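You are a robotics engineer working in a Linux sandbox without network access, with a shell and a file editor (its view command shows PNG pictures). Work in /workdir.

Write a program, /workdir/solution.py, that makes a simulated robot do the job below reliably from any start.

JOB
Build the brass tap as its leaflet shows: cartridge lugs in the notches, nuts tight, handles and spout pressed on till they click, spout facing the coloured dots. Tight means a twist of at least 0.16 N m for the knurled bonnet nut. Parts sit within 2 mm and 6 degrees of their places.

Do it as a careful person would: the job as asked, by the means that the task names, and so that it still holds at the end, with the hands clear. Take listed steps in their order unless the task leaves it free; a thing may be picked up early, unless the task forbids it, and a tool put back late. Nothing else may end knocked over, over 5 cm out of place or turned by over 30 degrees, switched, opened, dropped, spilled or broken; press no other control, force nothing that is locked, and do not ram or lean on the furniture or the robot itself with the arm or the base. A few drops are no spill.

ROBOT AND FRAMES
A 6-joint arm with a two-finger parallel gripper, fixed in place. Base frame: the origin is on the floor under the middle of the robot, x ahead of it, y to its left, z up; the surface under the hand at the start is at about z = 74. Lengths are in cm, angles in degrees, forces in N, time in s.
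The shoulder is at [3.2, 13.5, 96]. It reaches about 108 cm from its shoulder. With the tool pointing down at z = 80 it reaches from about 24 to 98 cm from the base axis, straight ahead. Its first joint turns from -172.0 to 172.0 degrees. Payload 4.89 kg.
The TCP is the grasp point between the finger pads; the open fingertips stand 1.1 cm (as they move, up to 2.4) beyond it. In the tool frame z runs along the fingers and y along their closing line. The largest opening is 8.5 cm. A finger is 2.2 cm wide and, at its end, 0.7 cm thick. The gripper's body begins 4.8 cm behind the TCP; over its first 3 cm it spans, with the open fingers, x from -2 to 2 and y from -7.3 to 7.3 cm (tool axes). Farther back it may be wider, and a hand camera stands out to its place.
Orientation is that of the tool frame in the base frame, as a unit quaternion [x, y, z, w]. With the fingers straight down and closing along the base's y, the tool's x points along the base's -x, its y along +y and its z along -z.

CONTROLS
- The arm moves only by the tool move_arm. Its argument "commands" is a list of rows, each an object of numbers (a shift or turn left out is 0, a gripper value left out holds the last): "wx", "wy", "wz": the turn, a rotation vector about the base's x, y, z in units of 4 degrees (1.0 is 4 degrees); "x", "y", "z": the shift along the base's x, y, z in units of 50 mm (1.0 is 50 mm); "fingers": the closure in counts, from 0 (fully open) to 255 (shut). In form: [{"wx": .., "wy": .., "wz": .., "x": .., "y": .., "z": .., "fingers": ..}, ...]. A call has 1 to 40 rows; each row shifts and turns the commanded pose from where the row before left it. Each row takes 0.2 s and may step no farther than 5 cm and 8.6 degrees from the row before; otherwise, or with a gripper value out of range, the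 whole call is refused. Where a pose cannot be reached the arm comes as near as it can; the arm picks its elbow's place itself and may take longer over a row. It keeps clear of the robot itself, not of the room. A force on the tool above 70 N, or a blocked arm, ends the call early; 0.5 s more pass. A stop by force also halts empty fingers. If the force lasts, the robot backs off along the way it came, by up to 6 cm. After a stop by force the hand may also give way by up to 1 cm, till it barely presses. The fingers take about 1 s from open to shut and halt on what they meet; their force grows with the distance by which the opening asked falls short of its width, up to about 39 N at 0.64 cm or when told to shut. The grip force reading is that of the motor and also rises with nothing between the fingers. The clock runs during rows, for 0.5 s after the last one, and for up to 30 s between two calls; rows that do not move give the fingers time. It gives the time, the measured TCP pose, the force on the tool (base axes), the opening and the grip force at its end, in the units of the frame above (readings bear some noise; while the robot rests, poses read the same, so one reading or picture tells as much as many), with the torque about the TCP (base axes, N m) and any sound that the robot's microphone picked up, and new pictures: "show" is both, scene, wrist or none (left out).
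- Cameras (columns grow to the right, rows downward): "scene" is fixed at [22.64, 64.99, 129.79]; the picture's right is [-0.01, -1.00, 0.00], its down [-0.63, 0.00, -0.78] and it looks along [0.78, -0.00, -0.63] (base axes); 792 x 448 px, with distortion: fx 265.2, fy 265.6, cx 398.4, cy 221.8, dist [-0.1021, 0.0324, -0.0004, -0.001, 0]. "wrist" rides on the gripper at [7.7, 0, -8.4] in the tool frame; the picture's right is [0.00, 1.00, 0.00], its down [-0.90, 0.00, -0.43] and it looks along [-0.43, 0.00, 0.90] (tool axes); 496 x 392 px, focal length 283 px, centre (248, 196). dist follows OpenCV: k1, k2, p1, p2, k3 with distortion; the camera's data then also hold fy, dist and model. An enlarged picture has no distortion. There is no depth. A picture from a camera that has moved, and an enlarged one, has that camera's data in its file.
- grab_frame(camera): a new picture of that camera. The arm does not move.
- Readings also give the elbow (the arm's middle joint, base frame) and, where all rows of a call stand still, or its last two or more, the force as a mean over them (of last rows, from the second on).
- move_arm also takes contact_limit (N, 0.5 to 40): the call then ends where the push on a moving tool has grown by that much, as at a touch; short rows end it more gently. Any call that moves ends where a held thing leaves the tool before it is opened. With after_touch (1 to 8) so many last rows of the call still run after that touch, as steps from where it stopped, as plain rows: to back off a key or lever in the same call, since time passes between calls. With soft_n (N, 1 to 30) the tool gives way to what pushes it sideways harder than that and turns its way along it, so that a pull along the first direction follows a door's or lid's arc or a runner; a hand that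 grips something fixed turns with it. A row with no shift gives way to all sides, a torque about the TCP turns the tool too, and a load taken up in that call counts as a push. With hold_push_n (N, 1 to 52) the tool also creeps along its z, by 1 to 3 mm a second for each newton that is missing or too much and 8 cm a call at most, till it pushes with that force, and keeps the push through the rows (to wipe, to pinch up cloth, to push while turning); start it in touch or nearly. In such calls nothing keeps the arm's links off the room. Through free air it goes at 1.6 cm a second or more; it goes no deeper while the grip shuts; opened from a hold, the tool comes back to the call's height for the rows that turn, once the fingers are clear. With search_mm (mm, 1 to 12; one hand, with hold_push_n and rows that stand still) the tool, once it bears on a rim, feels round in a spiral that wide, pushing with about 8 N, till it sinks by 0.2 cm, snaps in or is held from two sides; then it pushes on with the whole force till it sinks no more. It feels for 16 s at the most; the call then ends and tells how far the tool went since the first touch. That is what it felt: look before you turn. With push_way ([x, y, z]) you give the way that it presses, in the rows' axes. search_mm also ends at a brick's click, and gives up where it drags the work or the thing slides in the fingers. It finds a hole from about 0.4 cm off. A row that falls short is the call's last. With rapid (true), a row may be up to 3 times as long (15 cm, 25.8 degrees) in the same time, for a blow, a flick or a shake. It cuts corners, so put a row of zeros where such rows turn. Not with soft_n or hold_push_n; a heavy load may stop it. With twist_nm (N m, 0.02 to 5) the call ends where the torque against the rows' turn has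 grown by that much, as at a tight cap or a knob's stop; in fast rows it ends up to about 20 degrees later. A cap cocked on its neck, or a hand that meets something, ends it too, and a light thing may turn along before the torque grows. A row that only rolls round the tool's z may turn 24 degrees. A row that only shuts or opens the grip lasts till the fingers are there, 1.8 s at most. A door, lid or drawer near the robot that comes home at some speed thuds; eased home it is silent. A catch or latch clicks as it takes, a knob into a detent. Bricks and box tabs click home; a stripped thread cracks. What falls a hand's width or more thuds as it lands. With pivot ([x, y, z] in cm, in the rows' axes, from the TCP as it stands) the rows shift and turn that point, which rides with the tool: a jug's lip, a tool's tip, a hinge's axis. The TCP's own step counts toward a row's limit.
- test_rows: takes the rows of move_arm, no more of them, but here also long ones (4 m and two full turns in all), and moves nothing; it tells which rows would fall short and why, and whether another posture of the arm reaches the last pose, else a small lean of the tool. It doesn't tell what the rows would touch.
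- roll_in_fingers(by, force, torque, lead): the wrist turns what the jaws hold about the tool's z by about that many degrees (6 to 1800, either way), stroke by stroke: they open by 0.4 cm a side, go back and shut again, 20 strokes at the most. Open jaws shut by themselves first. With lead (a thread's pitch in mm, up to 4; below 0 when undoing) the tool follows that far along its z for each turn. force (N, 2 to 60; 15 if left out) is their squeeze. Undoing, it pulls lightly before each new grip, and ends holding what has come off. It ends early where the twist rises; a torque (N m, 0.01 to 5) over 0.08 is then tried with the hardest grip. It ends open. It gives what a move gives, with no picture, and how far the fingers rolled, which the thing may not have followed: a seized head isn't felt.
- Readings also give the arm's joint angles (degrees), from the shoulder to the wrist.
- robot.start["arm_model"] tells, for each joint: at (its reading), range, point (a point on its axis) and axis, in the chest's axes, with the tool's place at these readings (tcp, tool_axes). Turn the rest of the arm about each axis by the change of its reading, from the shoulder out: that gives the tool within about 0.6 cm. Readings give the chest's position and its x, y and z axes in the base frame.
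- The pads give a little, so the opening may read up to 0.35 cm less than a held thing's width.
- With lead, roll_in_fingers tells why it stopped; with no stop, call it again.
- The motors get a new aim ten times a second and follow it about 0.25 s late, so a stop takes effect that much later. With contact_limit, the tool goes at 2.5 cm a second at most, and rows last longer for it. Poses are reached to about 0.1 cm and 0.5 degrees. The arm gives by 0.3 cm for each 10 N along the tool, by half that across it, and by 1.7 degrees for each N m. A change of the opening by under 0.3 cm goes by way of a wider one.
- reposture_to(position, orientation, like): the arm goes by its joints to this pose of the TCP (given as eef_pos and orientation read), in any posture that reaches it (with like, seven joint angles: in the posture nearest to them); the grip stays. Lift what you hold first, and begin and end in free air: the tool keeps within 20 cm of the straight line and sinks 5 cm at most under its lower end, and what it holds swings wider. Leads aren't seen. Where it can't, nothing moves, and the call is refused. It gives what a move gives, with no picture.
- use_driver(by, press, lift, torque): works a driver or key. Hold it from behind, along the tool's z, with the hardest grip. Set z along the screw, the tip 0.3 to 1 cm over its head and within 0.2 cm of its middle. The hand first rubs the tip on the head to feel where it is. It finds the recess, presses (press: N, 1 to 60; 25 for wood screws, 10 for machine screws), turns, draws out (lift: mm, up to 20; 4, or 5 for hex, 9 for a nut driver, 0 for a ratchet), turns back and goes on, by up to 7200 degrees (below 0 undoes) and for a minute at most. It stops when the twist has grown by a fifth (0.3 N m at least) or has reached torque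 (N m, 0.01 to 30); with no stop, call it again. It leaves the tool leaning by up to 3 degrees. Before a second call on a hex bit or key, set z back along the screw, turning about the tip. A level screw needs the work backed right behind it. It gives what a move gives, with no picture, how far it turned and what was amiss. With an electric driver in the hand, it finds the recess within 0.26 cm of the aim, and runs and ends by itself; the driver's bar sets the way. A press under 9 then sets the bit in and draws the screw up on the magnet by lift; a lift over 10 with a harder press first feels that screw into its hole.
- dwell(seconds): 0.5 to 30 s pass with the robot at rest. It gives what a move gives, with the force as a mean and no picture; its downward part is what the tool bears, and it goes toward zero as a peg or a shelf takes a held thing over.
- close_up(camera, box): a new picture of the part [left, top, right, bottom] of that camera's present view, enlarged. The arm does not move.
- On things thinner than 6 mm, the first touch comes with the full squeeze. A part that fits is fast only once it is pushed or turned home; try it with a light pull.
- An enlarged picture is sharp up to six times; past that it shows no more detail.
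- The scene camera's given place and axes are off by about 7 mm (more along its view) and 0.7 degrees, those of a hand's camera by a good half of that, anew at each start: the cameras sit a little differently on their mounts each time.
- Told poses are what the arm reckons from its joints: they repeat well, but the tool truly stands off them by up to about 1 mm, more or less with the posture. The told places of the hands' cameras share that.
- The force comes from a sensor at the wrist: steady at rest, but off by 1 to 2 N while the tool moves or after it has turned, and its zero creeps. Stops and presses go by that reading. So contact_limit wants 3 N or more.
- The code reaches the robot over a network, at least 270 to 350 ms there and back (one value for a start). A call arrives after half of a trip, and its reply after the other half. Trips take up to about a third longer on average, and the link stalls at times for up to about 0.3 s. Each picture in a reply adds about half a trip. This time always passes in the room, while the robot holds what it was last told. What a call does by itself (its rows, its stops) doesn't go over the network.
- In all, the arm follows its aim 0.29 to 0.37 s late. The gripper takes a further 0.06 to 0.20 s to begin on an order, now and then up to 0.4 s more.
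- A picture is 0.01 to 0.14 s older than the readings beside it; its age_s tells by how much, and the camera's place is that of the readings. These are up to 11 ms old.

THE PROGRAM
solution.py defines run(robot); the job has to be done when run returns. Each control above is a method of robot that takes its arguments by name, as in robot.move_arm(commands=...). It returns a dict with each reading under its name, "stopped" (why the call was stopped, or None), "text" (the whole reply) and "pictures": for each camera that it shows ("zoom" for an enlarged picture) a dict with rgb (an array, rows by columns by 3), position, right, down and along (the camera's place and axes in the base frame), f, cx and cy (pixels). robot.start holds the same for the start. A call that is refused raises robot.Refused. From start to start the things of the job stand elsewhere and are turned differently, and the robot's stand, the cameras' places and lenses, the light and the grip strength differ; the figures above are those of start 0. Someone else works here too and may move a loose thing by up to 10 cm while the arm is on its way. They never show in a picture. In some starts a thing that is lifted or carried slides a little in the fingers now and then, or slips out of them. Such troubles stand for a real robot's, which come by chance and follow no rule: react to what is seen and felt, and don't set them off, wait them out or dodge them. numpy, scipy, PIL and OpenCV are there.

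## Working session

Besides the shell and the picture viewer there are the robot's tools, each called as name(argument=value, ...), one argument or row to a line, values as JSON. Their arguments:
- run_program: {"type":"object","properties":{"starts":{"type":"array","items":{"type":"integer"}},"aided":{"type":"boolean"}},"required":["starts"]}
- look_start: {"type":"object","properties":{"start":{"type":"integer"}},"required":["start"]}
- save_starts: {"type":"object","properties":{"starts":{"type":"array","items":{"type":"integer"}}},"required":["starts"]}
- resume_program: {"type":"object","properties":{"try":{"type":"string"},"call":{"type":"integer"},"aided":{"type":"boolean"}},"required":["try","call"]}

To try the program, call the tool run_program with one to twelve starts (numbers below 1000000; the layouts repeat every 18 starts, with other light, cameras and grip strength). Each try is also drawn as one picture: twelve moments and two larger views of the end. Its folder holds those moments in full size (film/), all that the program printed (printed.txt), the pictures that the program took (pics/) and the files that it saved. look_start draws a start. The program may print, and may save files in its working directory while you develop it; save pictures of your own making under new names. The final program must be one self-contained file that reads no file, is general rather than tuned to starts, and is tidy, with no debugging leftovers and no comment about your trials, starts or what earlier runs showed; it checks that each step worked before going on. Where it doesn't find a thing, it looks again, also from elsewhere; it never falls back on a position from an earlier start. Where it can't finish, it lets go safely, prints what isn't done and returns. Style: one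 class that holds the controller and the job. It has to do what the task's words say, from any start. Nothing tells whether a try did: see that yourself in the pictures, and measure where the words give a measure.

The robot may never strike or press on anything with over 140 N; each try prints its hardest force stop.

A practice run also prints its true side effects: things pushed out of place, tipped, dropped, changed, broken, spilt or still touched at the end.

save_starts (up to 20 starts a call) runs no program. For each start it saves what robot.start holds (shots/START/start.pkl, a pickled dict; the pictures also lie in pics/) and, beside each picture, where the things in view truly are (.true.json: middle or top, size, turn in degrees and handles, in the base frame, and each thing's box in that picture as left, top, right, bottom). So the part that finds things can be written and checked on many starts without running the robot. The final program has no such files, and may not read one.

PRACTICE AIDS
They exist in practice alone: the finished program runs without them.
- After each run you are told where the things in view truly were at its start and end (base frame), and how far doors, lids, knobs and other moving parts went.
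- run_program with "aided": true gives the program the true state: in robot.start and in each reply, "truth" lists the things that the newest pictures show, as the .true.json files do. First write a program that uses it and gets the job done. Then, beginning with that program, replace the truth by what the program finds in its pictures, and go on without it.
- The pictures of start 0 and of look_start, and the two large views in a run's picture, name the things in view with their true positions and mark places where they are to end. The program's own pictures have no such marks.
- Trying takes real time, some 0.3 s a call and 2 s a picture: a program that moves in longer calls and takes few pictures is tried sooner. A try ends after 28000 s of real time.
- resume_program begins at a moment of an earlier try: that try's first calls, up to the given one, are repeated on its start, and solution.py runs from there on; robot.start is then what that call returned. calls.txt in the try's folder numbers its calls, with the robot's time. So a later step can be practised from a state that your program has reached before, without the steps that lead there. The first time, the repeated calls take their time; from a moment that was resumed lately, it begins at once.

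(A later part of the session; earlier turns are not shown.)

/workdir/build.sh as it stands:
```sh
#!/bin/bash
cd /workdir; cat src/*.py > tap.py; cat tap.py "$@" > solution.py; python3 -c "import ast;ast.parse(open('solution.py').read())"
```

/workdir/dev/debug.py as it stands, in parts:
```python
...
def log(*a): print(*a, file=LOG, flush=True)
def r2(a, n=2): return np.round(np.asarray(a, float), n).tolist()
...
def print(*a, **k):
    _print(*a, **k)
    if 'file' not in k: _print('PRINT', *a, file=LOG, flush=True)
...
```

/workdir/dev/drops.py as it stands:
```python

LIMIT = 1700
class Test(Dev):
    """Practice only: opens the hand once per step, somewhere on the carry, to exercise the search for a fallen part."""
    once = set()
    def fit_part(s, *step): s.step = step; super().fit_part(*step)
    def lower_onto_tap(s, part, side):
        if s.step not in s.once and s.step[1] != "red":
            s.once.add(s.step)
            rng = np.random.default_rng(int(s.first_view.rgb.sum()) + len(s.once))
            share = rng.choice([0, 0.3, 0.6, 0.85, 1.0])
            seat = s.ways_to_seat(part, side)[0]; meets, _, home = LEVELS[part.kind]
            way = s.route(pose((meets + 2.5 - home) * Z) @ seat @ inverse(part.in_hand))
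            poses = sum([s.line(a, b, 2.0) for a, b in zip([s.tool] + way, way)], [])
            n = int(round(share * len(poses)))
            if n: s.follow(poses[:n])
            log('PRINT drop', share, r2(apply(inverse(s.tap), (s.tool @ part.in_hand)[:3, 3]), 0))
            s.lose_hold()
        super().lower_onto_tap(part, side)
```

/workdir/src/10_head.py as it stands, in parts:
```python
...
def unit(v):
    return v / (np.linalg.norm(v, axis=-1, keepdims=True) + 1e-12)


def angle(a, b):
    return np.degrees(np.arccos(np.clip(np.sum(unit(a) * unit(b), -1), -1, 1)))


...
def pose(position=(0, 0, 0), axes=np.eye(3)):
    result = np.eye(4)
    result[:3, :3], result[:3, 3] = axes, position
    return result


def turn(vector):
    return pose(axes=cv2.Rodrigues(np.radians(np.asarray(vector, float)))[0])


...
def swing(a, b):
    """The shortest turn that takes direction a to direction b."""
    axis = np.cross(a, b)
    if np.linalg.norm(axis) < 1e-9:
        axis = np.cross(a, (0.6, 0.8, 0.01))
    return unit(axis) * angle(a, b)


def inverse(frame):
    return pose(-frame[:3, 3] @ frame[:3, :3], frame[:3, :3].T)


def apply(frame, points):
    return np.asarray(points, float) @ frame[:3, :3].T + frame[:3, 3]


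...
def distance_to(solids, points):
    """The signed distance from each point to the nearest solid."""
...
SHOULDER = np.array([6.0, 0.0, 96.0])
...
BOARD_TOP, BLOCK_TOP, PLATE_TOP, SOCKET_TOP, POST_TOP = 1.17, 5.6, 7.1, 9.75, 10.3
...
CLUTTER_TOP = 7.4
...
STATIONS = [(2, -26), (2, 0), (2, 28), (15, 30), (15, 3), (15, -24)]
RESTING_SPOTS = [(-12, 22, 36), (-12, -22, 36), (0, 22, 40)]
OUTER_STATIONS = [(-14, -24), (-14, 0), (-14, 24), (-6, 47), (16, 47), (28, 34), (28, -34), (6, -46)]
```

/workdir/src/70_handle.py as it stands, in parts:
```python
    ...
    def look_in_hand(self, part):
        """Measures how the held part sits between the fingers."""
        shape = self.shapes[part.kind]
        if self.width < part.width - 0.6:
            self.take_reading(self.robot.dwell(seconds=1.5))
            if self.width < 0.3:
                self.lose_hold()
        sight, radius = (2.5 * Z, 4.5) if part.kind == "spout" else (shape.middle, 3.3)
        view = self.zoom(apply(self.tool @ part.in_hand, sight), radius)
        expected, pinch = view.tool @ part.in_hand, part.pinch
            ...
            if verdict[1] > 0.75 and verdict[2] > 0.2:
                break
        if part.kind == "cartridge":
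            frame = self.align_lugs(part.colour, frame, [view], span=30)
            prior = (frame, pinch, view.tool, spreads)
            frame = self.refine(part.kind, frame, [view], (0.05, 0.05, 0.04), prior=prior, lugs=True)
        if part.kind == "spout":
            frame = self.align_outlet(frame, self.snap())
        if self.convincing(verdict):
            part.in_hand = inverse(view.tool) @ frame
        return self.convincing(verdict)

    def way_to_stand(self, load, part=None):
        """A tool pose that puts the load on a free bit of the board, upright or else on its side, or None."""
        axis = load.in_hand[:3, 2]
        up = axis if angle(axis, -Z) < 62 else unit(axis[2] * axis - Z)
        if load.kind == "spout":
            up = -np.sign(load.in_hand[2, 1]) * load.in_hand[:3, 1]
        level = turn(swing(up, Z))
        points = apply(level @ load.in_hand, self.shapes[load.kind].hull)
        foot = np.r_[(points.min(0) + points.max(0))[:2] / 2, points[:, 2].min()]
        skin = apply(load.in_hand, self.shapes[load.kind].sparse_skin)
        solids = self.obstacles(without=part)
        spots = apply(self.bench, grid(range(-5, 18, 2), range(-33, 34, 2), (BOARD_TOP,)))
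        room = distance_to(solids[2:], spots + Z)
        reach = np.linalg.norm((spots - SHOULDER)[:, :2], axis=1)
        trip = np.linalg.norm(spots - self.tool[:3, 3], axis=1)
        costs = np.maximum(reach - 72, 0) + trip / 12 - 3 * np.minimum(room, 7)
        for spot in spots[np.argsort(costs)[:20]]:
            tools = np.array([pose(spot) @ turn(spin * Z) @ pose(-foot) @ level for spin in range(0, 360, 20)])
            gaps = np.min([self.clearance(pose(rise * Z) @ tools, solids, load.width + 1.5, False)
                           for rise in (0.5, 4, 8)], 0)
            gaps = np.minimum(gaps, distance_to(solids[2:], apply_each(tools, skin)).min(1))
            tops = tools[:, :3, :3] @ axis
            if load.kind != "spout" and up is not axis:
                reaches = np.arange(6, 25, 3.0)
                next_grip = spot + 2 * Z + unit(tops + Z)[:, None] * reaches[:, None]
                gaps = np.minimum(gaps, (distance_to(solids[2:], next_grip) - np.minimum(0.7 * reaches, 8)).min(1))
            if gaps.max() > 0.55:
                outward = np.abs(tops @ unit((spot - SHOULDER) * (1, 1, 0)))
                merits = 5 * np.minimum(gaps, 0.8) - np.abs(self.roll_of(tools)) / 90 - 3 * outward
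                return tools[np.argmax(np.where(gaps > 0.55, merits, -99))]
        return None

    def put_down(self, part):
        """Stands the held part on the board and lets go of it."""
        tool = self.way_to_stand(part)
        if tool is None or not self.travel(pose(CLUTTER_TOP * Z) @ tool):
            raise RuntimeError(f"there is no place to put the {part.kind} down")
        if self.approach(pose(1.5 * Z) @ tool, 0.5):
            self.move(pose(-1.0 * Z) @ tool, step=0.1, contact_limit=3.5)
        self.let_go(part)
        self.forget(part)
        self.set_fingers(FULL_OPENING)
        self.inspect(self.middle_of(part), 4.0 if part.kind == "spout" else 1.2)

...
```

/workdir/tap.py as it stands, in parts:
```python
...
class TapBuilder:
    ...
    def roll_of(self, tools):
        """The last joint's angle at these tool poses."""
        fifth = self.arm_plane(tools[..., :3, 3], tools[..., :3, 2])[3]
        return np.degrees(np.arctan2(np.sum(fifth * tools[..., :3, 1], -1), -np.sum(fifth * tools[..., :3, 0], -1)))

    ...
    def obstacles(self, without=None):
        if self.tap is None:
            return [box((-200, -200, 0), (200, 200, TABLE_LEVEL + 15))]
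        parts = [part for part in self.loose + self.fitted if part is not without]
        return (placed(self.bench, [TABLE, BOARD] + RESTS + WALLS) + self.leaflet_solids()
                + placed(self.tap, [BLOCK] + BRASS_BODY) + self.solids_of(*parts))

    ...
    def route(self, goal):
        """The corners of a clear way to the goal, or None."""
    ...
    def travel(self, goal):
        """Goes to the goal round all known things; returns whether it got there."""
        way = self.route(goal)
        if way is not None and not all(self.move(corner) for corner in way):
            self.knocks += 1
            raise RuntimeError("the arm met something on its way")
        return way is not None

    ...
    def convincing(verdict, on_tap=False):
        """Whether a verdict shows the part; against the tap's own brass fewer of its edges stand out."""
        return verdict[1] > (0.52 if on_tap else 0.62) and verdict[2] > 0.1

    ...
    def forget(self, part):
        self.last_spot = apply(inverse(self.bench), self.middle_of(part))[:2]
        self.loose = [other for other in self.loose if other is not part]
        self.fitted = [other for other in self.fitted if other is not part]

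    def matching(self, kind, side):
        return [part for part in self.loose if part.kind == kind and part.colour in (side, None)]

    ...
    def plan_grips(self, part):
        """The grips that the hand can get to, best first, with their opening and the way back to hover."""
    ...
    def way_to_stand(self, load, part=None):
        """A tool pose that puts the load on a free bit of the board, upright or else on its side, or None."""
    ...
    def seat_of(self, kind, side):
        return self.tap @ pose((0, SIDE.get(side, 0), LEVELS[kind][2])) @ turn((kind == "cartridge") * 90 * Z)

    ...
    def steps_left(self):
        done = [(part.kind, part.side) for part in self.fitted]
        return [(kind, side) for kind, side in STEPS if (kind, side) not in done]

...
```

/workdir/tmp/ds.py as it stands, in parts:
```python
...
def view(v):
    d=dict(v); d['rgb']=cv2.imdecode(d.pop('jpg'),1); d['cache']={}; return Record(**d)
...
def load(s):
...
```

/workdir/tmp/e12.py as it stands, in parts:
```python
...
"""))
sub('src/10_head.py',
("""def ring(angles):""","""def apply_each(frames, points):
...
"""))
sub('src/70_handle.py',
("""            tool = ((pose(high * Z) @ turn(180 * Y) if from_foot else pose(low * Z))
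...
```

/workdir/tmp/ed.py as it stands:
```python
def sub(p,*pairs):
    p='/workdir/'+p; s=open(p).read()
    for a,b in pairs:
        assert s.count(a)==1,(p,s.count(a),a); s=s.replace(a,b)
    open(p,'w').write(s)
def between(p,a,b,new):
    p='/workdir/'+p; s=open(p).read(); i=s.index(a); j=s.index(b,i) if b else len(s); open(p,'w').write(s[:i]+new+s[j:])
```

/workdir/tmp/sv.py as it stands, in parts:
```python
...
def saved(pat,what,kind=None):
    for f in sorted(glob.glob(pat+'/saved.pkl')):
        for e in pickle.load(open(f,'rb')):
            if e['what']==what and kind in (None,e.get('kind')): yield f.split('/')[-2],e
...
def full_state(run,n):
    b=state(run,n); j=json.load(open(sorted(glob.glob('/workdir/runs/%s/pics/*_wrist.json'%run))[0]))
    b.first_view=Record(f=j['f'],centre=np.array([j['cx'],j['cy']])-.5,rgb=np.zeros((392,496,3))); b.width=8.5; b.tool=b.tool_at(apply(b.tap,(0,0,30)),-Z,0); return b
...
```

View /workdir/runs/030_start111/film.png

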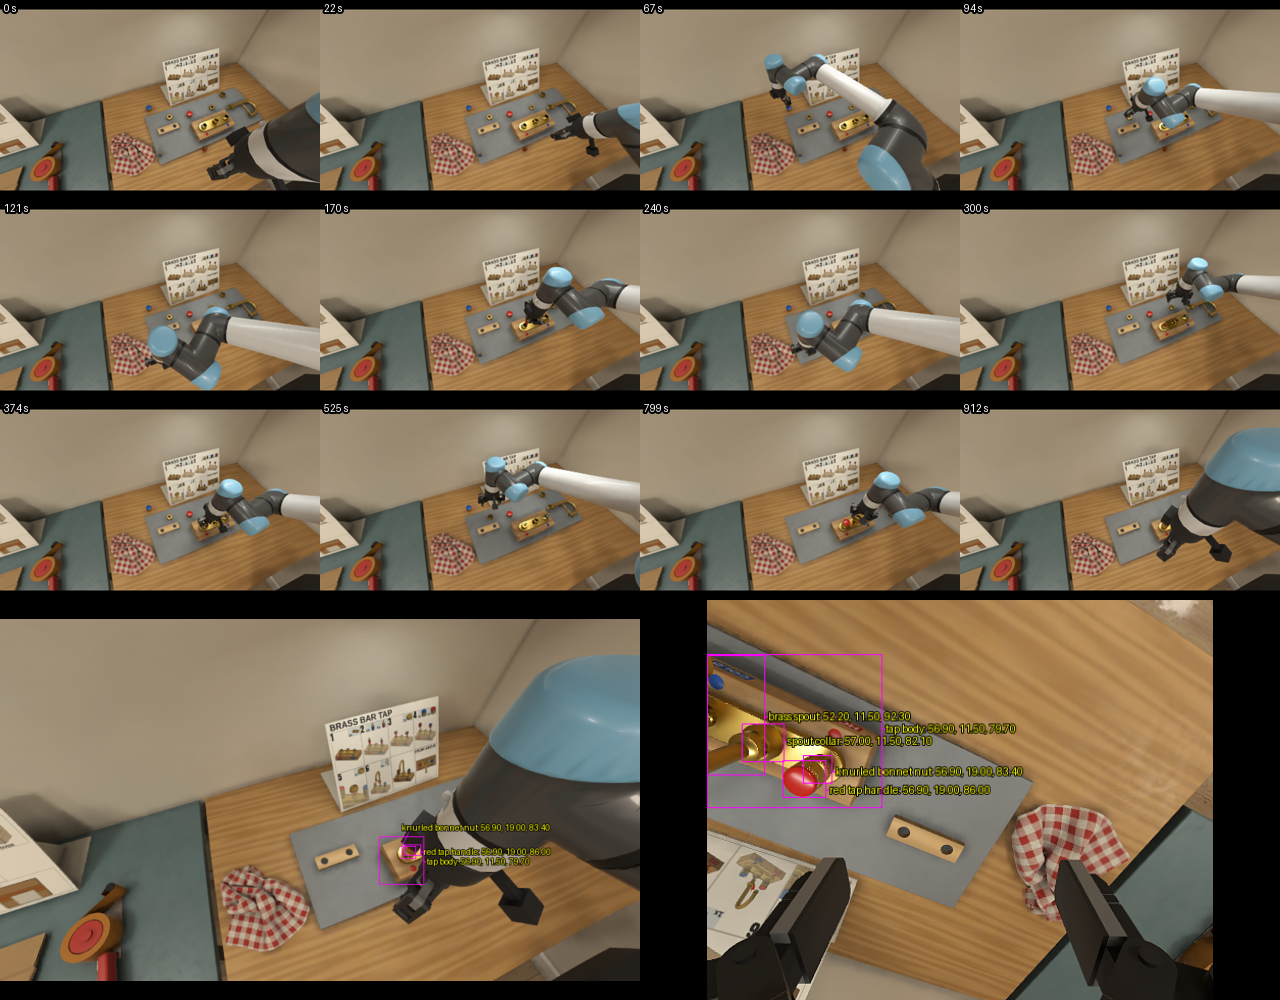

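```bash
cd /workdir && export OMP_NUM_THREADS=1 OPENBLAS_NUM_THREADS=1 && cat > tmp/c14.py <<'EOF'
import sys; sys.path.insert(0,'/workdir/tmp')
from sv import *
run='030_start108'
n=[int(l.split()[0]) for l in open('/workdir/runs/%s/log.txt'%run).read().split('no place to put')[0].split('\n') if l.startswith('  ')][-1]
e=[e for r,e in saved('/workdir/runs/'+run,'hand') if e['n']<=n][-1]
b=full_state(run,n); b.loose=[p for p in b.loose if p.kind!='nut']; b.tool=e['view']['tool']; b.width=3.6; b.unseen={}
for name in ('before','after'):
    b.held=Record(kind='nut',in_hand=e[name],width=3.66); t=b.way_to_stand(b.held)
    print(name,angle(e[name][:3,2],-Z).round(1),t is not None and (apply(inverse(b.tap),t[:3,3]).round(1),b.roll_of(t).round(),b.route(pose(CLUTTER_TOP*Z)@t) is not None, b.roll_of(b.tool).round()))
EOF
python3 tmp/c14.py
cat > tmp/mc.py <<'EOF'
import sys,time; sys.path.insert(0,'/workdir/tmp')
from sv import *
rng=np.random.default_rng(int(sys.argv[1])); runs=sorted(glob.glob('/workdir/runs/030_*'))+sorted(glob.glob('/workdir/runs/024_*')); res=[]; t0=time.time()
while time.time()-t0<float(sys.argv[2]):
    run=os.path.basename(runs[rng.integers(len(runs))]); st=pickle.load(open('/workdir/runs/%s/states.pkl'%run,'rb')); n=list(st)[rng.integers(len(st))]
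    b=full_state(run,n); b.unseen={}; kind,side=b.steps_left()[0]
    if kind=='spout' or not b.matching(kind,side): continue
    p=b.matching(kind,side)[0]; b.forget(p); sh=b.shapes[kind]
    a=p.pose[:2,3]; c=b.seat_of(kind,side)[:2,3]; xy=a+(c-a)*rng.uniform(0,1)+rng.normal(0,5,2)
    lean=rng.choice([0,180,90],p=[.1,0,.9] if kind=='cartridge' else [.35,.3,.35])
    F=turn(rng.uniform(0,360)*Z)@turn((lean+(lean==90)*{'collar':-17,'cartridge':3}.get(kind,0))*Y)@turn(rng.uniform(-60,60)*Z+90*Z)@pose(-sh.middle)
    solids=b.obstacles(); pts=apply(F,sh.hull)
    for level in (0,BOARD_TOP,BLOCK_TOP,PLATE_TOP):
        G=pose((*xy,b.tap[2,3]+level-pts[:,2].min()))@F
        if distance_to(solids,apply(G,sh.hull)).min()>-.02 and distance_to(solids,np.array([*xy,b.tap[2,3]+level-.1]))<0: break
    else: continue
    q=Record(kind=kind,colour=p.colour,pose=G,side=None); b.loose.append(q); t=time.time()
    plan=None
    for (g,o,back),_ in zip(b.plan_grips(q),range(12)):
        if b.route(pose(back)@G@inverse(g.in_hand)) is not None: plan=g; break
    near=distance_to(b.obstacles(without=q)[2:],apply(G,sh.hull)).min()
    res.append(plan is not None)
    if plan is None: print('NONE',run,n,kind,lean,apply(inverse(b.tap),apply(G,sh.middle)).round(1),'axis',(b.tap[:3,:3].T@G[:3,2]).round(1),'near %.1f'%near,'reach %.0f'%np.linalg.norm(xy-SHOULDER[:2]),'%.0fs'%(time.time()-t),flush=True); pickle.dump((run,n,b.loose,q),open('/workdir/tmp/none_%s_%d.pkl'%(sys.argv[1],len(res)),'wb'))
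print(len(res),np.mean(res))
EOF
(python3 tmp/mc.py 1 420 > tmp/o1.txt & python3 tmp/mc.py 2 420 > tmp/o2.txt; wait); cat tmp/o1.txt tmp/o2.txt
```

```text
before 140.0 (array([-1.8, 34.8,  3.8]), np.float64(90.0), True, np.float64(3.0))
after 144.7 False
NONE 030_start114 153 cartridge 90 [ 2.  -4.4  8.1] axis [ 0.  -1.  -0.1] near -0.0 reach 58 1s
NONE 030_start119 169 handle 0 [30.4 29.3  1.5] axis [0. 0. 1.] near 4.5 reach 109 0s
NONE 030_start108 151 nut 90 [6.9 4.7 3. ] axis [-0.9 -0.4  0. ] near 0.0 reach 65 0s
NONE 024_start14 274 cartridge 90 [ 8.1 -5.1  2.3] axis [ 0.7 -0.7 -0.1] near 0.0 reach 64 1s
NONE 030_start112 74 cartridge 90 [9.1 0.7 2.2] axis [ 0.9  0.4 -0.1] near 0.4 reach 67 0s
649 0.9922958397534669
NONE 030_start108 90 cartridge 90 [8.8 2.6 2.3] axis [ 0.5 -0.9 -0.1] near 0.6 reach 68 1s
NONE 030_start109 169 handle 90 [7.7 9.4 3. ] axis [-0.6  0.8  0. ] near -0.0 reach 69 1s
NONE 024_start6 91 cartridge 90 [-0.   4.   8.3] axis [ 0.7  0.7 -0.1] near -0.0 reach 58 1s
NONE 030_start118 96 cartridge 90 [28.6 22.6  1. ] axis [-0.4  0.9 -0.1] near 1.4 reach 104 0s
NONE 030_start118 242 collar 180 [  9.9 -24.1   2.2] axis [ 0. -0. -1.] near 0.1 reach 76 1s
NONE 024_start16 94 cartridge 90 [9.8 5.8 2.2] axis [ 0.8 -0.5 -0.1] near 0.9 reach 62 0s
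NONE 030_start112 96 cartridge 90 [29.8 35.3  1. ] axis [ 0.   1.  -0.1] near 11.1 reach 100 0s
NONE 030_start118 96 cartridge 90 [23.2 30.7  1.2] axis [-0.7 -0.7 -0.1] near 8.6 reach 103 0s
692 0.9884393063583815
```

```bash
cd /workdir && rm -f tmp/none_*.pkl && cd tmp && cat > e13.py <<'EOF'
from ed import *
sub('src/70_handle.py',
('''    def way_to_stand(self, load, part=None):
        """A tool pose that puts the load on a free bit of the board, upright or else on its side, or None."""
        axis = load.in_hand[:3, 2]
        up = axis if angle(axis, -Z) < 62 else unit(axis[2] * axis - Z)
        if load.kind == "spout":
            up = -np.sign(load.in_hand[2, 1]) * load.in_hand[:3, 1]
        level = turn(swing(up, Z))
''','''    def way_to_stand(self, load, part=None, ease=0):
        """A tool pose that puts the load on a free bit of the board, upright or else on its side, or None.

        With ease, the tool leans so many degrees less than it takes to set the load down square.
        """
        axis = load.in_hand[:3, 2]
        lying = angle(axis, -Z) > 62
        up = unit(axis[2] * axis - Z) if lying else axis
        if load.kind == "spout":
            up, lying = -np.sign(load.in_hand[2, 1]) * load.in_hand[:3, 1], False
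        up = apply(turn(unit(swing(up, -Z)) * min(ease, angle(up, -Z))), up)
        level = turn(swing(up, Z))
'''),
('''            if load.kind != "spout" and up is not axis:
''','''            if lying:
'''),
('''        tool = self.way_to_stand(part)
        if tool is None or not self.travel(pose(CLUTTER_TOP * Z) @ tool):
            raise RuntimeError(f"there is no place to put the {part.kind} down")
''','''        for ease in (0, 5, 10, 90):
            tool = self.way_to_stand(part, ease=ease)
            if tool is not None and self.travel(pose(CLUTTER_TOP * Z) @ tool):
                break
        else:
            raise RuntimeError(f"there is no place to put the {part.kind} down")
'''))
sub('src/10_head.py',("RESTING_SPOTS = [(-12, 22, 36)","RESTING_SPOTS = [(-12, 0, 45), (-12, 22, 36)"))
EOF
python3 e13.py && cd .. && ./build.sh && export OMP_NUM_THREADS=1 OPENBLAS_NUM_THREADS=1 && sed -i 's/t=b.way_to_stand(b.held)/t=b.way_to_stand(b.held,ease=5*(name=="after"))/' tmp/c14.py && python3 tmp/c14.py && python3 - <<'EOF'
import glob,re,ast,numpy as np
S={}
for f in sorted(glob.glob('/workdir/runs/030*/log.txt')+glob.glob('/workdir/runs/029*/log.txt')+glob.glob('/workdir/runs/024*/log.txt')):
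    for l in open(f):
        m=re.match(r'SEAT (\w+) (\[.*?\]) tilt (\S+) yaw (\S+) (\d) (\[.*?\])',l)
        if m:
            e=ast.literal_eval(m[2]); v=ast.literal_eval(m[6]); S.setdefault(m[1],[]).append([np.hypot(*e[:2]),e[2],float(m[3]),v[1],v[2]])
for k,a in S.items():
    a=np.array(a); print(k,len(a),'xy max',a[:,0].max().round(2),'dz',a[:,1].min(),a[:,1].max(),'tilt',a[:,2].max(),'edge',a[:,3].min(),'col',a[:,4].min())
H={}
for f in sorted(glob.glob('/workdir/runs/030*/log.txt')+glob.glob('/workdir/runs/024*/log.txt')):
    for l in open(f):
        m=re.match(r'HAND (\w+) (\w+) (\[.*?\])',l)
        if m: H.setdefault(m[1],[]).append(ast.literal_eval(m[3]))
for k,a in H.items(): a=np.array(a); print('hand',k,len(a),np.sort(a[:,1])[:4],np.sort(a[:,2])[:4])
EOF
grep -h '^LEVEL' -B40 runs/030*/log.txt | grep -E '^(LEVEL|LOWER_ONTO|DROP_L)' | paste -sd' ' | sed 's/LOWER_ONTO_TAP/\n/g' | awk '{k=$1; v=$4; if(!(k in lo)||v<lo[k])lo[k]=v; if(v>hi[k])hi[k]=v} END{for(k in lo)print k,lo[k],hi[k]}'; grep -h roll_in runs/030_start11[0-2]/log.txt | cut -c1-260 | head -8
```

```text
before 140.0 (array([-1.8, 34.8,  3.8]), np.float64(90.0), True, np.float64(3.0))
after 144.7 (array([-1.8, 34.7,  3.8]), np.float64(88.0), True, np.float64(3.0))
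cartridge 42 xy max 0.19 dz -0.16 0.06 tilt 2.0 edge 0.77 col 0.52
nut 41 xy max 0.15 dz -0.07 0.06 tilt 1.2 edge 0.79 col 0.73
handle 80 xy max 0.14 dz -0.15 0.06 tilt 1.7 edge 0.84 col 0.75
collar 20 xy max 0.13 dz -0.21 0.05 tilt 0.7 edge 0.76 col 0.94
spout 20 xy max 0.22 dz -0.34 -0.18 tilt 0.8 edge 0.77 col 0.54
hand cartridge 75 [0.9  0.93 0.93 0.93] [0.2  0.21 0.45 0.45]
hand nut 75 [0.73 0.73 0.74 0.74] [0.67 0.67 0.68 0.68]
hand handle 72 [0.81 0.81 0.81 0.81] [0.44 0.55 0.63 0.68]
hand collar 35 [0.8  0.87 0.87 0.88] [0.71 0.79 0.82 0.85]
hand spout 34 [0.78 0.81 0.82 0.82] [0.65 0.66 0.77 0.81]
  
nut 8.98 9.08
cartridge 6.97 7.16
spout 7.17 7.83
handle 10.33 10.54
collar 7.05 7.09
  169 roll_in_fingers t393 {'by': 1440, 'force': 20, 'torque': 0.25, 'lead': 1.5} 0 [66.93, 19.0, 85.35] F [1.6, 0.0, 4.8] T [0.06, 0.24, -0.01] w 5.4 ['fingers rolled: 1050.0']
  170 roll_in_fingers t418 {'by': 1440, 'force': 20, 'torque': 0.25, 'lead': 1.5} 0 [66.92, 18.99, 85.37] F [-0.5, -0.3, -1.5] T [0.03, -0.06, -0.03] w 5.36 ['fingers rolled: 46.0', 'stopped: the twist at the wrist rose to the torque asked for']
  219 roll_in_fingers t576 {'by': 1440, 'force': 20, 'torque': 0.25, 'lead': 1.5} 0 [66.92, 4.02, 85.28] F [1.1, 0.6, 4.1] T [-0.02, 0.15, 0.0] w 5.33 ['fingers rolled: 1050.0']
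  220 roll_in_fingers t599 {'by': 1440, 'force': 20, 'torque': 0.25, 'lead': 1.5} 0 [66.92, 4.0, 85.31] F [0.0, 0.2, -0.3] T [-0.03, 0.0, 0.0] w 5.26 ['fingers rolled: 9.0', 'stopped: the twist at the wrist rose to the torque asked for']
  182 roll_in_fingers t447 {'by': 1440, 'force': 20, 'torque': 0.25, 'lead': 1.5} 0 [56.99, 19.02, 85.45] F [0.2, 0.9, 4.1] T [0.07, 0.02, 0.0] w 5.39 ['fingers rolled: 1050.0']
  183 roll_in_fingers t472 {'by': 1440, 'force': 20, 'torque': 0.25, 'lead': 1.5} 0 [56.99, 19.03, 85.5] F [0.2, 0.5, -2.0] T [-0.15, 0.05, -0.03] w 5.33 ['fingers rolled: 37.0', 'stopped: the twist at the wrist rose to the torque asked for']
  234 roll_in_fingers t646 {'by': 1440, 'force': 20, 'torque': 0.25, 'lead': 1.5} 0 [57.01, 3.99, 85.47] F [0.7, -0.3, 3.8] T [0.21, 0.08, 0.0] w 5.21 ['fingers rolled: 1060.0']
  235 roll_in_fingers t671 {'by': 1440, 'force': 20, 'torque': 0.25, 'lead': 1.5} 0 [57.04, 4.02, 85.51] F [0.0, -1.1, -1.8] T [0.08, 0.01, -0.01] w 5.24 ['fingers rolled: 29.0', 'stopped: the twist at the wrist rose to the torque asked for']
```

```bash
cd /workdir && grep -n roll_in runs/030_start110/calls.txt | head -4 && cat > solution.py <<'EOF'
import numpy as np
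def nut(robot, at):
    r = robot.grab_frame(camera='scene'); r2 = robot.grab_frame(camera='wrist')
    t = [t for t in (r.get('truth') or []) + (r2.get('truth') or []) if 'nut' in t['name']]
    t = min(t, key=lambda t: np.linalg.norm(np.array(t['centre'][:2]) - at[:2]))
    return t['yaw'], t['centre']
def run(robot):
    at = np.array(robot.start['eef_pos'])
    print('start', nut(robot, at), robot.start['joint angles'] if 'joint angles' in robot.start else '')
    robot.move_arm(commands=[{'fingers': 255}])
    t0 = np.array(robot.dwell(seconds=1)['torque'])
    print('gripped', nut(robot, at), t0)
    for i in range(14):
        r = robot.move_arm(commands=[{'wz': -0.2}])
        t = np.array(robot.dwell(seconds=0.5)['torque'])
        print(i, 'Tz %.3f' % (t - t0)[2], nut(robot, at)[0], r['stopped'], r.get('heard'))
        if abs((t - t0)[2]) > 0.33: break
    robot.move_arm(commands=[{'fingers': 60}])
EOF
python3 - <<'EOF'
import sys; sys.path.insert(0,'/workdir/tmp')
from sv import *
ims=[]
for f in sorted(glob.glob('/workdir/runs/030*/log.txt')):
    last=None
    for l in open(f):
        if l.startswith('  '): last=int(l.split()[0])
        m=re.match(r'HAND cartridge (\w+) (\[.*?\])',l)
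        if m and eval(m[2])[2]<.5: print(f,last,m[2]); ims.append(cv2.imread(f[:-7]+'v%03d_hand_cartridge.jpg'%last))
cv2.imwrite('/workdir/tmp/m.jpg',np.hstack([cv2.resize(i,None,fx=.6,fy=.6) for i in ims[:5]]))
EOF
```

```text
169:169 393.3 s roll_in_fingers
170:170 418.3 s roll_in_fingers
219:219 576.1 s roll_in_fingers
220:220 598.8 s roll_in_fingers
/workdir/runs/030_start108/log.txt 100 [18.2, 0.96, 0.48]
/workdir/runs/030_start112/log.txt 86 [17.64, 0.97, 0.48]
/workdir/runs/030_start113/log.txt 101 [17.18, 0.94, 0.45]
/workdir/runs/030_start116/log.txt 108 [14.94, 0.95, 0.2]
/workdir/runs/030_start117/log.txt 103 [16.61, 0.94, 0.46]
/workdir/runs/030_start118/log.txt 133 [16.88, 0.95, 0.49]
/workdir/runs/030_start119/log.txt 101 [16.94, 0.94, 0.49]
/workdir/runs/030_start119/log.txt 103 [15.11, 0.95, 0.21]
```

View /workdir/tmp/m.jpg

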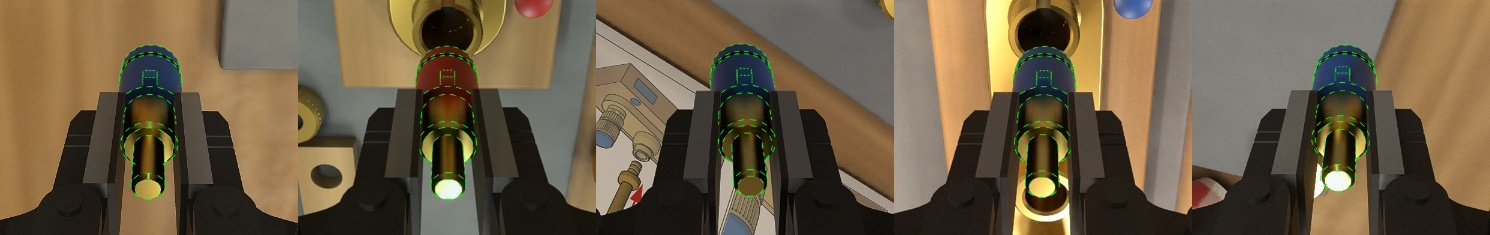

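resume_program(
  try="runs/030_start110",
  call=220,
  aided=true,
)

```text
start 110: the program ran to its end; ended at 636 s after 43 calls; force stops 0; side effects: none; picture: runs/031_start110/film.png
truly, at the start (base frame, cm): red valve cartridge middle [69.6, 36.3, 78.0], turned 140.0 degrees; blue valve cartridge middle [90.1, 37.4, 76.8], turned 168.0 degrees; spout collar middle [90.1, -19.5, 75.6], turned 164.0 degrees; knurled bonnet nut middle [76.7, 7.7, 76.0], turned 171.0 degrees; red tap handle middle [84.6, 26.2, 76.7], turned -56.0 degrees; knurled bonnet nut middle [85.3, 47.1, 76.0], turned 57.0 degrees; blue tap handle middle [65.0, 29.1, 76.7], turned -40.0 degrees; brass spout middle [68.7, -15.5, 77.3], turned 100.0 degrees
truly, at the end (base frame, cm): red valve cartridge middle [66.9, 19.0, 83.9], turned -90.0 degrees; blue valve cartridge middle [66.9, 4.0, 83.9], turned 90.0 degrees; spout collar middle [90.2, -19.5, 75.6], turned 164.0 degrees; knurled bonnet nut middle [66.9, 19.0, 83.4], turned 165.0 degrees; red tap handle middle [84.6, 26.2, 76.7], turned -56.0 degrees; knurled bonnet nut middle [66.9, 4.0, 83.4], turned 22.0 degrees; blue tap handle middle [65.0, 29.1, 76.7], turned -40.0 degrees; brass spout middle [68.7, -15.5, 77.3], turned 98.0 degrees; tap body middle [66.9, 11.5, 79.7], turned -90.0 degrees; grey parts board middle [72.9, 11.5, 75.2], turned -90.0 degrees; tap leaflet middle [101.9, 6.6, 87.3], turned -90.0 degrees
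start (27.0, [66.9, 4.0, 83.4]) [-8.8, 26.4, 0.0, 102.5, 129.4, 90.3, -6.9]
gripped (27.0, [66.9, 4.0, 83.4]) [-0.02  0.01 -0.04]
0 Tz 0.210 27.0 None None
1 Tz 0.280 27.0 None None
2 Tz 0.280 26.0 None None
3 Tz 0.310 25.0 None None
4 Tz 0.300 24.0 None None
5 Tz 0.260 24.0 None None
6 Tz 0.320 23.0 None None
7 Tz 0.260 22.0 None None
8 Tz 0.400 22.0 None None
```

```bash
cd /workdir && cd tmp && python3 - <<'EOF'
from ed import *
sub('src/70_handle.py',
("""        if self.convincing(verdict):
            part.in_hand = inverse(view.tool) @ frame
        return self.convincing(verdict)
""","""        seen = self.convincing(verdict) or verdict[1] > 0.88
        if seen:
            part.in_hand = inverse(view.tool) @ frame
        return seen
"""),
('''Measures how the held part sits between the fingers.''','''Measures how the held part sits between the fingers; returns whether the picture showed it.'''))
EOF
cd .. && ./build.sh dev/debug.py dev/drops.py
```

```text
(no output)
```

run_program(
  starts=[5,13,4,7,10,14],
  aided=true,
)

```text
start 5: the program ran to its end; ended at 1063 s after 424 calls; force stops 0; side effects: none; picture: runs/032_start5/film.png
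truly, at the start (base frame, cm): red valve cartridge middle [86.1, 38.8, 76.8], turned -97.0 degrees; blue valve cartridge middle [81.7, 13.4, 78.0], turned -143.0 degrees; spout collar middle [77.7, -6.4, 76.2], turned -69.0 degrees; knurled bonnet nut middle [57.0, 34.9, 76.0], turned 100.0 degrees; red tap handle middle [63.3, 33.9, 76.7], turned -27.0 degrees; knurled bonnet nut middle [76.3, 19.3, 76.0], turned -112.0 degrees; blue tap handle middle [79.6, 42.4, 76.7], turned 33.0 degrees; brass spout middle [63.7, -15.4, 77.3], turned 100.0 degrees
truly, at the end (base frame, cm): red valve cartridge middle [61.9, 19.0, 83.9], turned -91.0 degrees; blue valve cartridge middle [61.9, 4.1, 83.9], turned 90.0 degrees; spout collar middle [77.7, -6.4, 76.2], turned -69.0 degrees; knurled bonnet nut middle [58.3, 3.5, 81.3], turned -172.0 degrees; red tap handle middle [63.3, 33.9, 76.7], turned -27.0 degrees; knurled bonnet nut middle [61.9, 19.0, 83.4], turned -137.0 degrees; blue tap handle middle [79.6, 42.4, 76.7], turned 33.0 degrees; brass spout middle [63.7, -15.4, 77.3], turned 98.0 degrees; tap body middle [61.9, 11.5, 79.7], turned -90.0 degrees
Setback: the cartridge left the fingers.
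Setback: the nut left the fingers.
Stopped: the nut is nowhere to be seen.
Not done: blue nut, red handle, blue handle, middle collar, middle spout

start 13: the program ran to its end; ended at 1276 s after 576 calls; force stops 0; side effects: none; picture: runs/032_start13/film.png
truly, at the start (base frame, cm): red valve cartridge middle [45.1, 24.0, 75.0], turned -92.0 degrees; blue valve cartridge middle [65.4, 45.9, 78.0], turned 66.0 degrees; spout collar middle [67.9, 15.6, 76.2], turned 145.0 degrees; knurled bonnet nut middle [70.2, 33.9, 76.0], turned -12.0 degrees; red tap handle middle [53.7, 35.8, 76.7], turned -10.0 degrees; knurled bonnet nut middle [53.1, 43.8, 76.0], turned -38.0 degrees; blue tap handle middle [80.1, 41.6, 75.5], turned 164.0 degrees; brass spout middle [58.7, -15.5, 77.3], turned 98.0 degrees; tap body middle [56.9, 11.5, 79.7], turned -90.0 degrees; grey parts board middle [62.9, 11.5, 75.2], turned -90.0 degrees; tap leaflet middle [89.9, 13.0, 87.3], turned -88.0 degrees
truly, at the end (base frame, cm): spout collar middle [57.0, 11.5, 82.1], turned 30.0 degrees; knurled bonnet nut middle [56.9, 19.0, 83.4], turned -22.0 degrees; red tap handle middle [56.9, 19.0, 86.0], turned -17.0 degrees; knurled bonnet nut middle [56.9, 4.0, 83.4], turned -76.0 degrees; blue tap handle middle [56.9, 4.0, 86.0], turned -179.0 degrees; brass spout middle [52.1, 11.7, 92.3], turned -93.0 degrees; tap body middle [56.9, 11.5, 79.7], turned -90.0 degrees
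Setback: the cartridge left the fingers.
Setback: the cartridge left the fingers.
Setback: the nut left the fingers.
Setback: the handle left the fingers.
Setback: the collar left the fingers.
Setback: the collar left the fingers.
Setback: the spout left the fingers.
The tap is built.

start 4: the program ran to its end; ended at 1485 s after 654 calls; force stops 0; side effects: none; picture: runs/032_start4/film.png
truly, at the start (base frame, cm): red valve cartridge middle [79.7, 18.7, 78.0], turned 145.0 degrees; blue valve cartridge middle [81.9, 58.2, 75.0], turned -177.0 degrees; spout collar middle [80.2, 6.8, 76.2], turned 137.0 degrees; knurled bonnet nut middle [51.1, 23.4, 75.4], turned -110.0 degrees; red tap handle middle [73.4, 15.0, 76.7], turned 31.0 degrees; knurled bonnet nut middle [71.6, 33.2, 76.0], turned -120.0 degrees; blue tap handle middle [49.6, 37.3, 75.8], turned -101.0 degrees; brass spout middle [63.7, -10.5, 77.3], turned 100.0 degrees
truly, at the end (base frame, cm): spout collar middle [62.0, 16.4, 82.1], turned -177.0 degrees; knurled bonnet nut middle [61.9, 9.0, 83.4], turned 105.0 degrees; red tap handle middle [61.9, 24.0, 86.0], turned 31.0 degrees; knurled bonnet nut middle [61.9, 24.0, 83.4], turned -41.0 degrees; blue tap handle middle [61.9, 8.9, 86.0], turned -13.0 degrees; brass spout middle [62.8, 15.6, 81.9], turned -93.0 degrees; tap body middle [61.9, 16.5, 79.7], turned -90.0 degrees
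Setback: the cartridge left the fingers.
Setback: the fingers did not close on the nut as planned.
Setback: the nut left the fingers.
Setback: the handle left the fingers.
Setback: the collar left the fingers.
Setback: the spout left the fingers.
Stopped: the spout is nowhere to be seen.
Not done: middle spout

start 7: the program ran to its end; ended at 969 s after 435 calls; force stops 0; side effects: none; picture: runs/032_start7/film.png
truly, at the start (base frame, cm): red valve cartridge middle [48.4, 44.9, 78.0], turned 62.0 degrees; blue valve cartridge middle [46.3, 30.7, 76.8], turned -40.0 degrees; spout collar middle [71.4, 22.9, 76.2], turned 42.0 degrees; knurled bonnet nut middle [47.1, 37.0, 75.6], turned -125.0 degrees; red tap handle middle [62.4, 33.5, 76.7], turned -22.0 degrees; knurled bonnet nut middle [57.0, 50.2, 76.0], turned 175.0 degrees; blue tap handle middle [70.5, 16.6, 76.7], turned -94.0 degrees; brass spout middle [58.7, -10.5, 77.3], turned 99.0 degrees
truly, at the end (base frame, cm): spout collar middle [56.9, 16.5, 82.1], turned 67.0 degrees; knurled bonnet nut middle [56.9, 9.0, 83.4], turned 135.0 degrees; red tap handle middle [56.9, 24.0, 86.0], turned -55.0 degrees; knurled bonnet nut middle [56.9, 24.0, 83.4], turned 160.0 degrees; blue tap handle middle [56.9, 9.0, 86.0], turned -136.0 degrees; brass spout middle [52.2, 16.6, 92.3], turned -91.0 degrees; tap body middle [56.9, 16.5, 79.7], turned -90.0 degrees
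Setback: the cartridge left the fingers.
Setback: the nut left the fingers.
Setback: the handle left the fingers.
Setback: the collar left the fingers.
Setback: the spout left the fingers.
The tap is built.

start 10: the program ran to its end; ended at 1145 s after 503 calls; force stops 0; side effects: tap cold handle was dropped, not set down; tap collar was dropped, not set down; tap spout was dropped, not set down; picture: runs/032_start10/film.png
truly, at the start (base frame, cm): red valve cartridge middle [83.6, 32.9, 78.0], turned -53.0 degrees; blue valve cartridge middle [94.2, 48.7, 76.8], turned -56.0 degrees; spout collar middle [86.8, -12.3, 76.2], turned 63.0 degrees; knurled bonnet nut middle [61.1, 26.5, 75.4], turned -126.0 degrees; red tap handle middle [87.9, 23.7, 76.7], turned 119.0 degrees; knurled bonnet nut middle [85.9, 42.7, 76.0], turned -56.0 degrees; blue tap handle middle [81.4, 14.4, 76.7], turned 144.0 degrees; brass spout middle [73.7, -5.5, 77.3], turned 100.0 degrees; tap body middle [71.9, 21.5, 79.7], turned -90.0 degrees; grey parts board middle [77.9, 21.5, 75.2], turned -90.0 degrees
truly, at the end (base frame, cm): spout collar middle [71.9, 21.5, 82.1], turned 44.0 degrees; knurled bonnet nut middle [71.9, 14.0, 83.4], turned -136.0 degrees; red tap handle middle [72.0, 29.0, 86.0], turned 119.0 degrees; knurled bonnet nut middle [71.9, 29.0, 83.4], turned -71.0 degrees; blue tap handle middle [71.9, 14.0, 86.0], turned -155.0 degrees; brass spout middle [67.2, 21.4, 92.3], turned -89.0 degrees; tap body middle [71.9, 21.5, 79.7], turned -90.0 degrees
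Setback: the cartridge left the fingers.
Setback: the nut left the fingers.
Setback: the handle left the fingers.
Setback: the collar left the fingers.
Setback: the spout left the fingers.
The tap is built.

start 14: the program ran to its end; ended at 1140 s after 498 calls; force stops 0; side effects: none; picture: runs/032_start14/film.png
truly, at the start (base frame, cm): red valve cartridge middle [70.4, 16.5, 78.0], turned -139.0 degrees; blue valve cartridge middle [79.7, 26.1, 78.0], turned 125.0 degrees; spout collar middle [75.5, 6.3, 76.2], turned 148.0 degrees; knurled bonnet nut middle [53.8, 45.6, 76.0], turned -89.0 degrees; red tap handle middle [51.3, 33.7, 76.2], turned 103.0 degrees; knurled bonnet nut middle [56.8, 39.2, 76.0], turned -81.0 degrees; blue tap handle middle [75.0, 32.6, 76.7], turned 116.0 degrees; brass spout middle [63.7, -15.4, 77.3], turned 98.0 degrees; tap body middle [61.9, 11.5, 79.7], turned -90.0 degrees; grey parts board middle [67.9, 11.5, 75.2], turned -90.0 degrees; tap leaflet middle [96.2, 3.7, 87.3], turned -92.0 degrees
truly, at the end (base frame, cm): spout collar middle [61.9, 11.5, 82.1], turned -155.0 degrees; knurled bonnet nut middle [61.9, 19.0, 83.4], turned -137.0 degrees; red tap handle middle [61.9, 19.0, 86.0], turned 81.0 degrees; knurled bonnet nut middle [61.9, 4.0, 83.4], turned -116.0 degrees; blue tap handle middle [61.8, 4.0, 86.0], turned 25.0 degrees; brass spout middle [57.1, 11.6, 92.3], turned -91.0 degrees; tap body middle [61.9, 11.5, 79.7], turned -90.0 degrees
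Setback: the cartridge left the fingers.
Setback: the nut left the fingers.
Setback: the handle left the fingers.
Setback: the handle left the fingers.
Setback: the collar left the fingers.
Setback: the spout left the fingers.
The tap is built.
```

```bash
cd /workdir && python3 tmp/sum.py 032 && grep -v '^  ' runs/032_start5/log.txt | sed -n '/drop 0.85 \[-/,$p' | cut -c1-150 | head -30; grep -v '^  ' runs/032_start4/log.txt | sed -n '/FIT_PART spout/,$p' | cut -c1-130 | grep -v '^INSPECT' | head -24
```

```text
032_start10 503 calls; seat worst 0.12 cm 1.9 deg edge 0.83: sur |cartr |cartb put <drop 0.0 [-5.0, 21.0, 8.0]> <the cartridge left the fingers.> |cartb sur put put s |nutr |nutb <drop 0.0 [-11.0, 5.0, 9.0]> <the nut left the fingers.> |nutb sur s |handr |handb <drop 0.3 [9.0, -7.0, 14.0]> THUD@329 <the handle left the fingers.> |handb sur |collm <drop 0.6 [6.0, -14.0, 16.0]> THUD@376 <the collar left the fingers.> |collm sur |spoum <drop 0.6 [4.0, -7.0, 17.0]> THUD@430 <the spout left the fingers.> |spoum loo sur yaw1.0 <The tap is built.>
032_start13 576 calls; seat worst 0.10 cm 1.2 deg edge 0.85: sur |cartr put THUD@104 <the cartridge left the fingers.> |cartr sur |cartb <drop 0.0 [8.0, 35.0, 8.0]> <the cartridge left the fingers.> |cartb sur |nutr |nutb <drop 1.0 [-0.0, -8.0, 15.0]> <the nut left the fingers.> |nutb loo |handr s |handb <drop 0.85 [3.0, -2.0, 14.0]> <the handle left the fingers.> |handb loo sur put put |collm <the collar left the fingers.> |collm sur <the collar left the fingers.> |collm sur |spoum <drop 0.6 [4.0, -7.0, 17.0]> THUD@508 <the spout left the fingers.> |spoum loo sur s yaw-2.3 <The tap is built.>
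032_start14 498 calls; seat worst 0.13 cm 0.7 deg edge 0.76: sur |cartr s |cartb <drop 0.6 [7.0, 1.0, 11.0]> THUD@112 <the cartridge left the fingers.> |cartb sur put |nutr |nutb <drop 1.0 [-0.0, -8.0, 15.0]> <the nut left the fingers.> |nutb loo |handr HAND? <the handle left the fingers.> |handr sur |handb <drop 0.6 [5.0, 4.0, 12.0]> <the handle left the fingers.> |handb sur put |collm <drop 0.3 [14.0, -5.0, 13.0]> <the collar left the fingers.> |collm sur |spoum <drop 0.3 [7.0, -16.0, 23.0]> <the spout left the fingers.> |spoum loo sur yaw-1.2 <The tap is built.>
032_start4 654 calls; seat worst 0.09 cm 0.5 deg edge 0.80: sur |cartr |cartb put put <drop 0.3 [-1.0, 21.0, 15.0]> THUD@165 <the cartridge left the fingers.> |cartb sur s |nutr |nutb <the fingers did not close on the nut as planned.> |nutb sur <drop 0.85 [-3.0, -5.0, 14.0]> <the nut left the fingers.> |nutb loo sur put put |handr |handb put <drop 0.0 [-5.0, 21.0, 8.0]> <the handle left the fingers.> |handb sur |collm <drop 0.0 [18.0, -10.0, 8.0]> <the collar left the fingers.> |collm sur |spoum <drop 1.0 [0.0, 0.0, 13.0]> THUD@538 <the spout left the fingers.> |spoum loo sur sur sur id? sur id? loo <Stopped: the spout is nowhere to be seen.> <Not done: middle spout>
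032_start5 424 calls; seat worst 0.05 cm 0.3 deg edge 0.88: sur |cartr s |cartb <drop 0.6 [8.0, -4.0, 11.0]> THUD@110 <the cartridge left the fingers.> |cartb sur |nutr |nutb <drop 0.85 [-1.0, -2.0, 15.0]> <the nut left the fingers.> |nutb loo sur id? id? id? sur id? id? id? id? id? sur id? id? sur id? id? id? id? id? loo <Stopped: the nut is nowhere to be seen.> <Not done: blue nut, red handle, blue handle, middle collar, middle spout>
032_start7 435 calls; seat worst 0.10 cm 0.8 deg edge 0.85: sur |cartr s |cartb <drop 0.0 [-11.0, 14.0, 8.0]> THUD@104 <the cartridge left the fingers.> |cartb sur |nutr s |nutb <drop 0.85 [-1.0, -4.0, 14.0]> <the nut left the fingers.> |nutb loo |handr |handb <drop 1.0 [0.0, -7.0, 15.0]> <the handle left the fingers.> |handb loo POP@288 |collm <drop 0.3 [14.0, 6.0, 16.0]> <the collar left the fingers.> |collm sur |spoum <drop 0.6 [4.0, -7.0, 17.0]> THUD@366 <the spout left the fingers.> |spoum loo sur s yaw-0.8 <The tap is built.>
PRINT drop 0.85 [-1.0, -2.0, 15.0]
PRINT Setback: the nut left the fingers.
RECOVER
FIT_PART nut blue
STATE 192
LOOK_ON_TAP nut blue
SURVEY [array([-0.87422107, -1.65218744])]
INSPECT [61.9, 0.9, 76.4] 1.2
IDENT [-4.2, -8.1, 2.0] 2 None
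IDENT [-4.2, -8.1, 2.0] 3 None
INSPECT [59.5, 1.6, 76.4] 1.2
IDENT [-3.9, -7.9, 1.5] 2 None
IDENT [-3.9, -7.9, 1.5] 3 None
INSPECT [64.3, 0.1, 76.4] 1.2
INSPECT [57.5, 3.2, 76.4] 1.2
IDENT [-5.0, -8.4, 2.5] 2 None
IDENT [-5.0, -8.4, 2.5] 3 None
SURVEY [(2, -26), (2, 0), (2, 28), (15, 30), (15, 3), (15, -24)]
INSPECT [55.9, 0.0, 76.4] 1.2
IDENT [-4.2, -8.3, 2.5] 2 None
IDENT [-4.2, -8.3, 2.5] 3 None
INSPECT [58.3, 0.4, 76.4] 1.2
IDENT [-3.6, -8.2, 2.0] 2 None
IDENT [-3.6, -8.2, 2.0] 3 None
INSPECT [56.4, -2.4, 76.4] 1.2
INSPECT [56.3, 2.4, 76.4] 1.2
IDENT [-5.0, -7.7, 3.0] 2 None
IDENT [-5.0, -7.7, 3.0] 3 None
INSPECT [54.0, -1.6, 76.4] 1.2
IDENT [-4.7, -8.7, 3.0] 2 None
FIT_PART spout middle
STATE 523
PICK_UP spout
HAND spout True [34.46, 0.93, 0.83] shift [0.01, -0.08, 0.02] turn [-0.3, -0.2, -0.8] vs truth ([-0.36, -5.5, -0.06], 90, -121.0, 
PRINT drop 1.0 [0.0, 0.0, 13.0]
PRINT Setback: the spout left the fingers.
RECOVER
FIT_PART spout middle
STATE 549
LOOK_ON_TAP spout middle
SURVEY [array([-4.90195878e+00,  4.49578885e-05])]
SURVEY [(2, -26), (2, 0), (2, 28), (15, 30), (15, 3), (15, -24)]
SURVEY [(-14, -24), (-14, 0), (-14, 24), (-6, 47), (16, 47), (28, 34), (28, -34), (6, -46)]
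IDENT [6.6, 0.6, 5.5] 2 None
IDENT [6.6, 0.6, 5.5] 3 None
SURVEY [(2, -26), (2, 0), (2, 28), (15, 30), (15, 3), (15, -24)]
IDENT [-4.8, -2.2, 8.0] 2 None
IDENT [-4.8, -2.2, 8.0] 3 None
LOOK_ON_TAP spout middle
PRINT Stopped: the spout is nowhere to be seen.
LEAVE
PRINT Not done: middle spout
cpu 138.17465139
```

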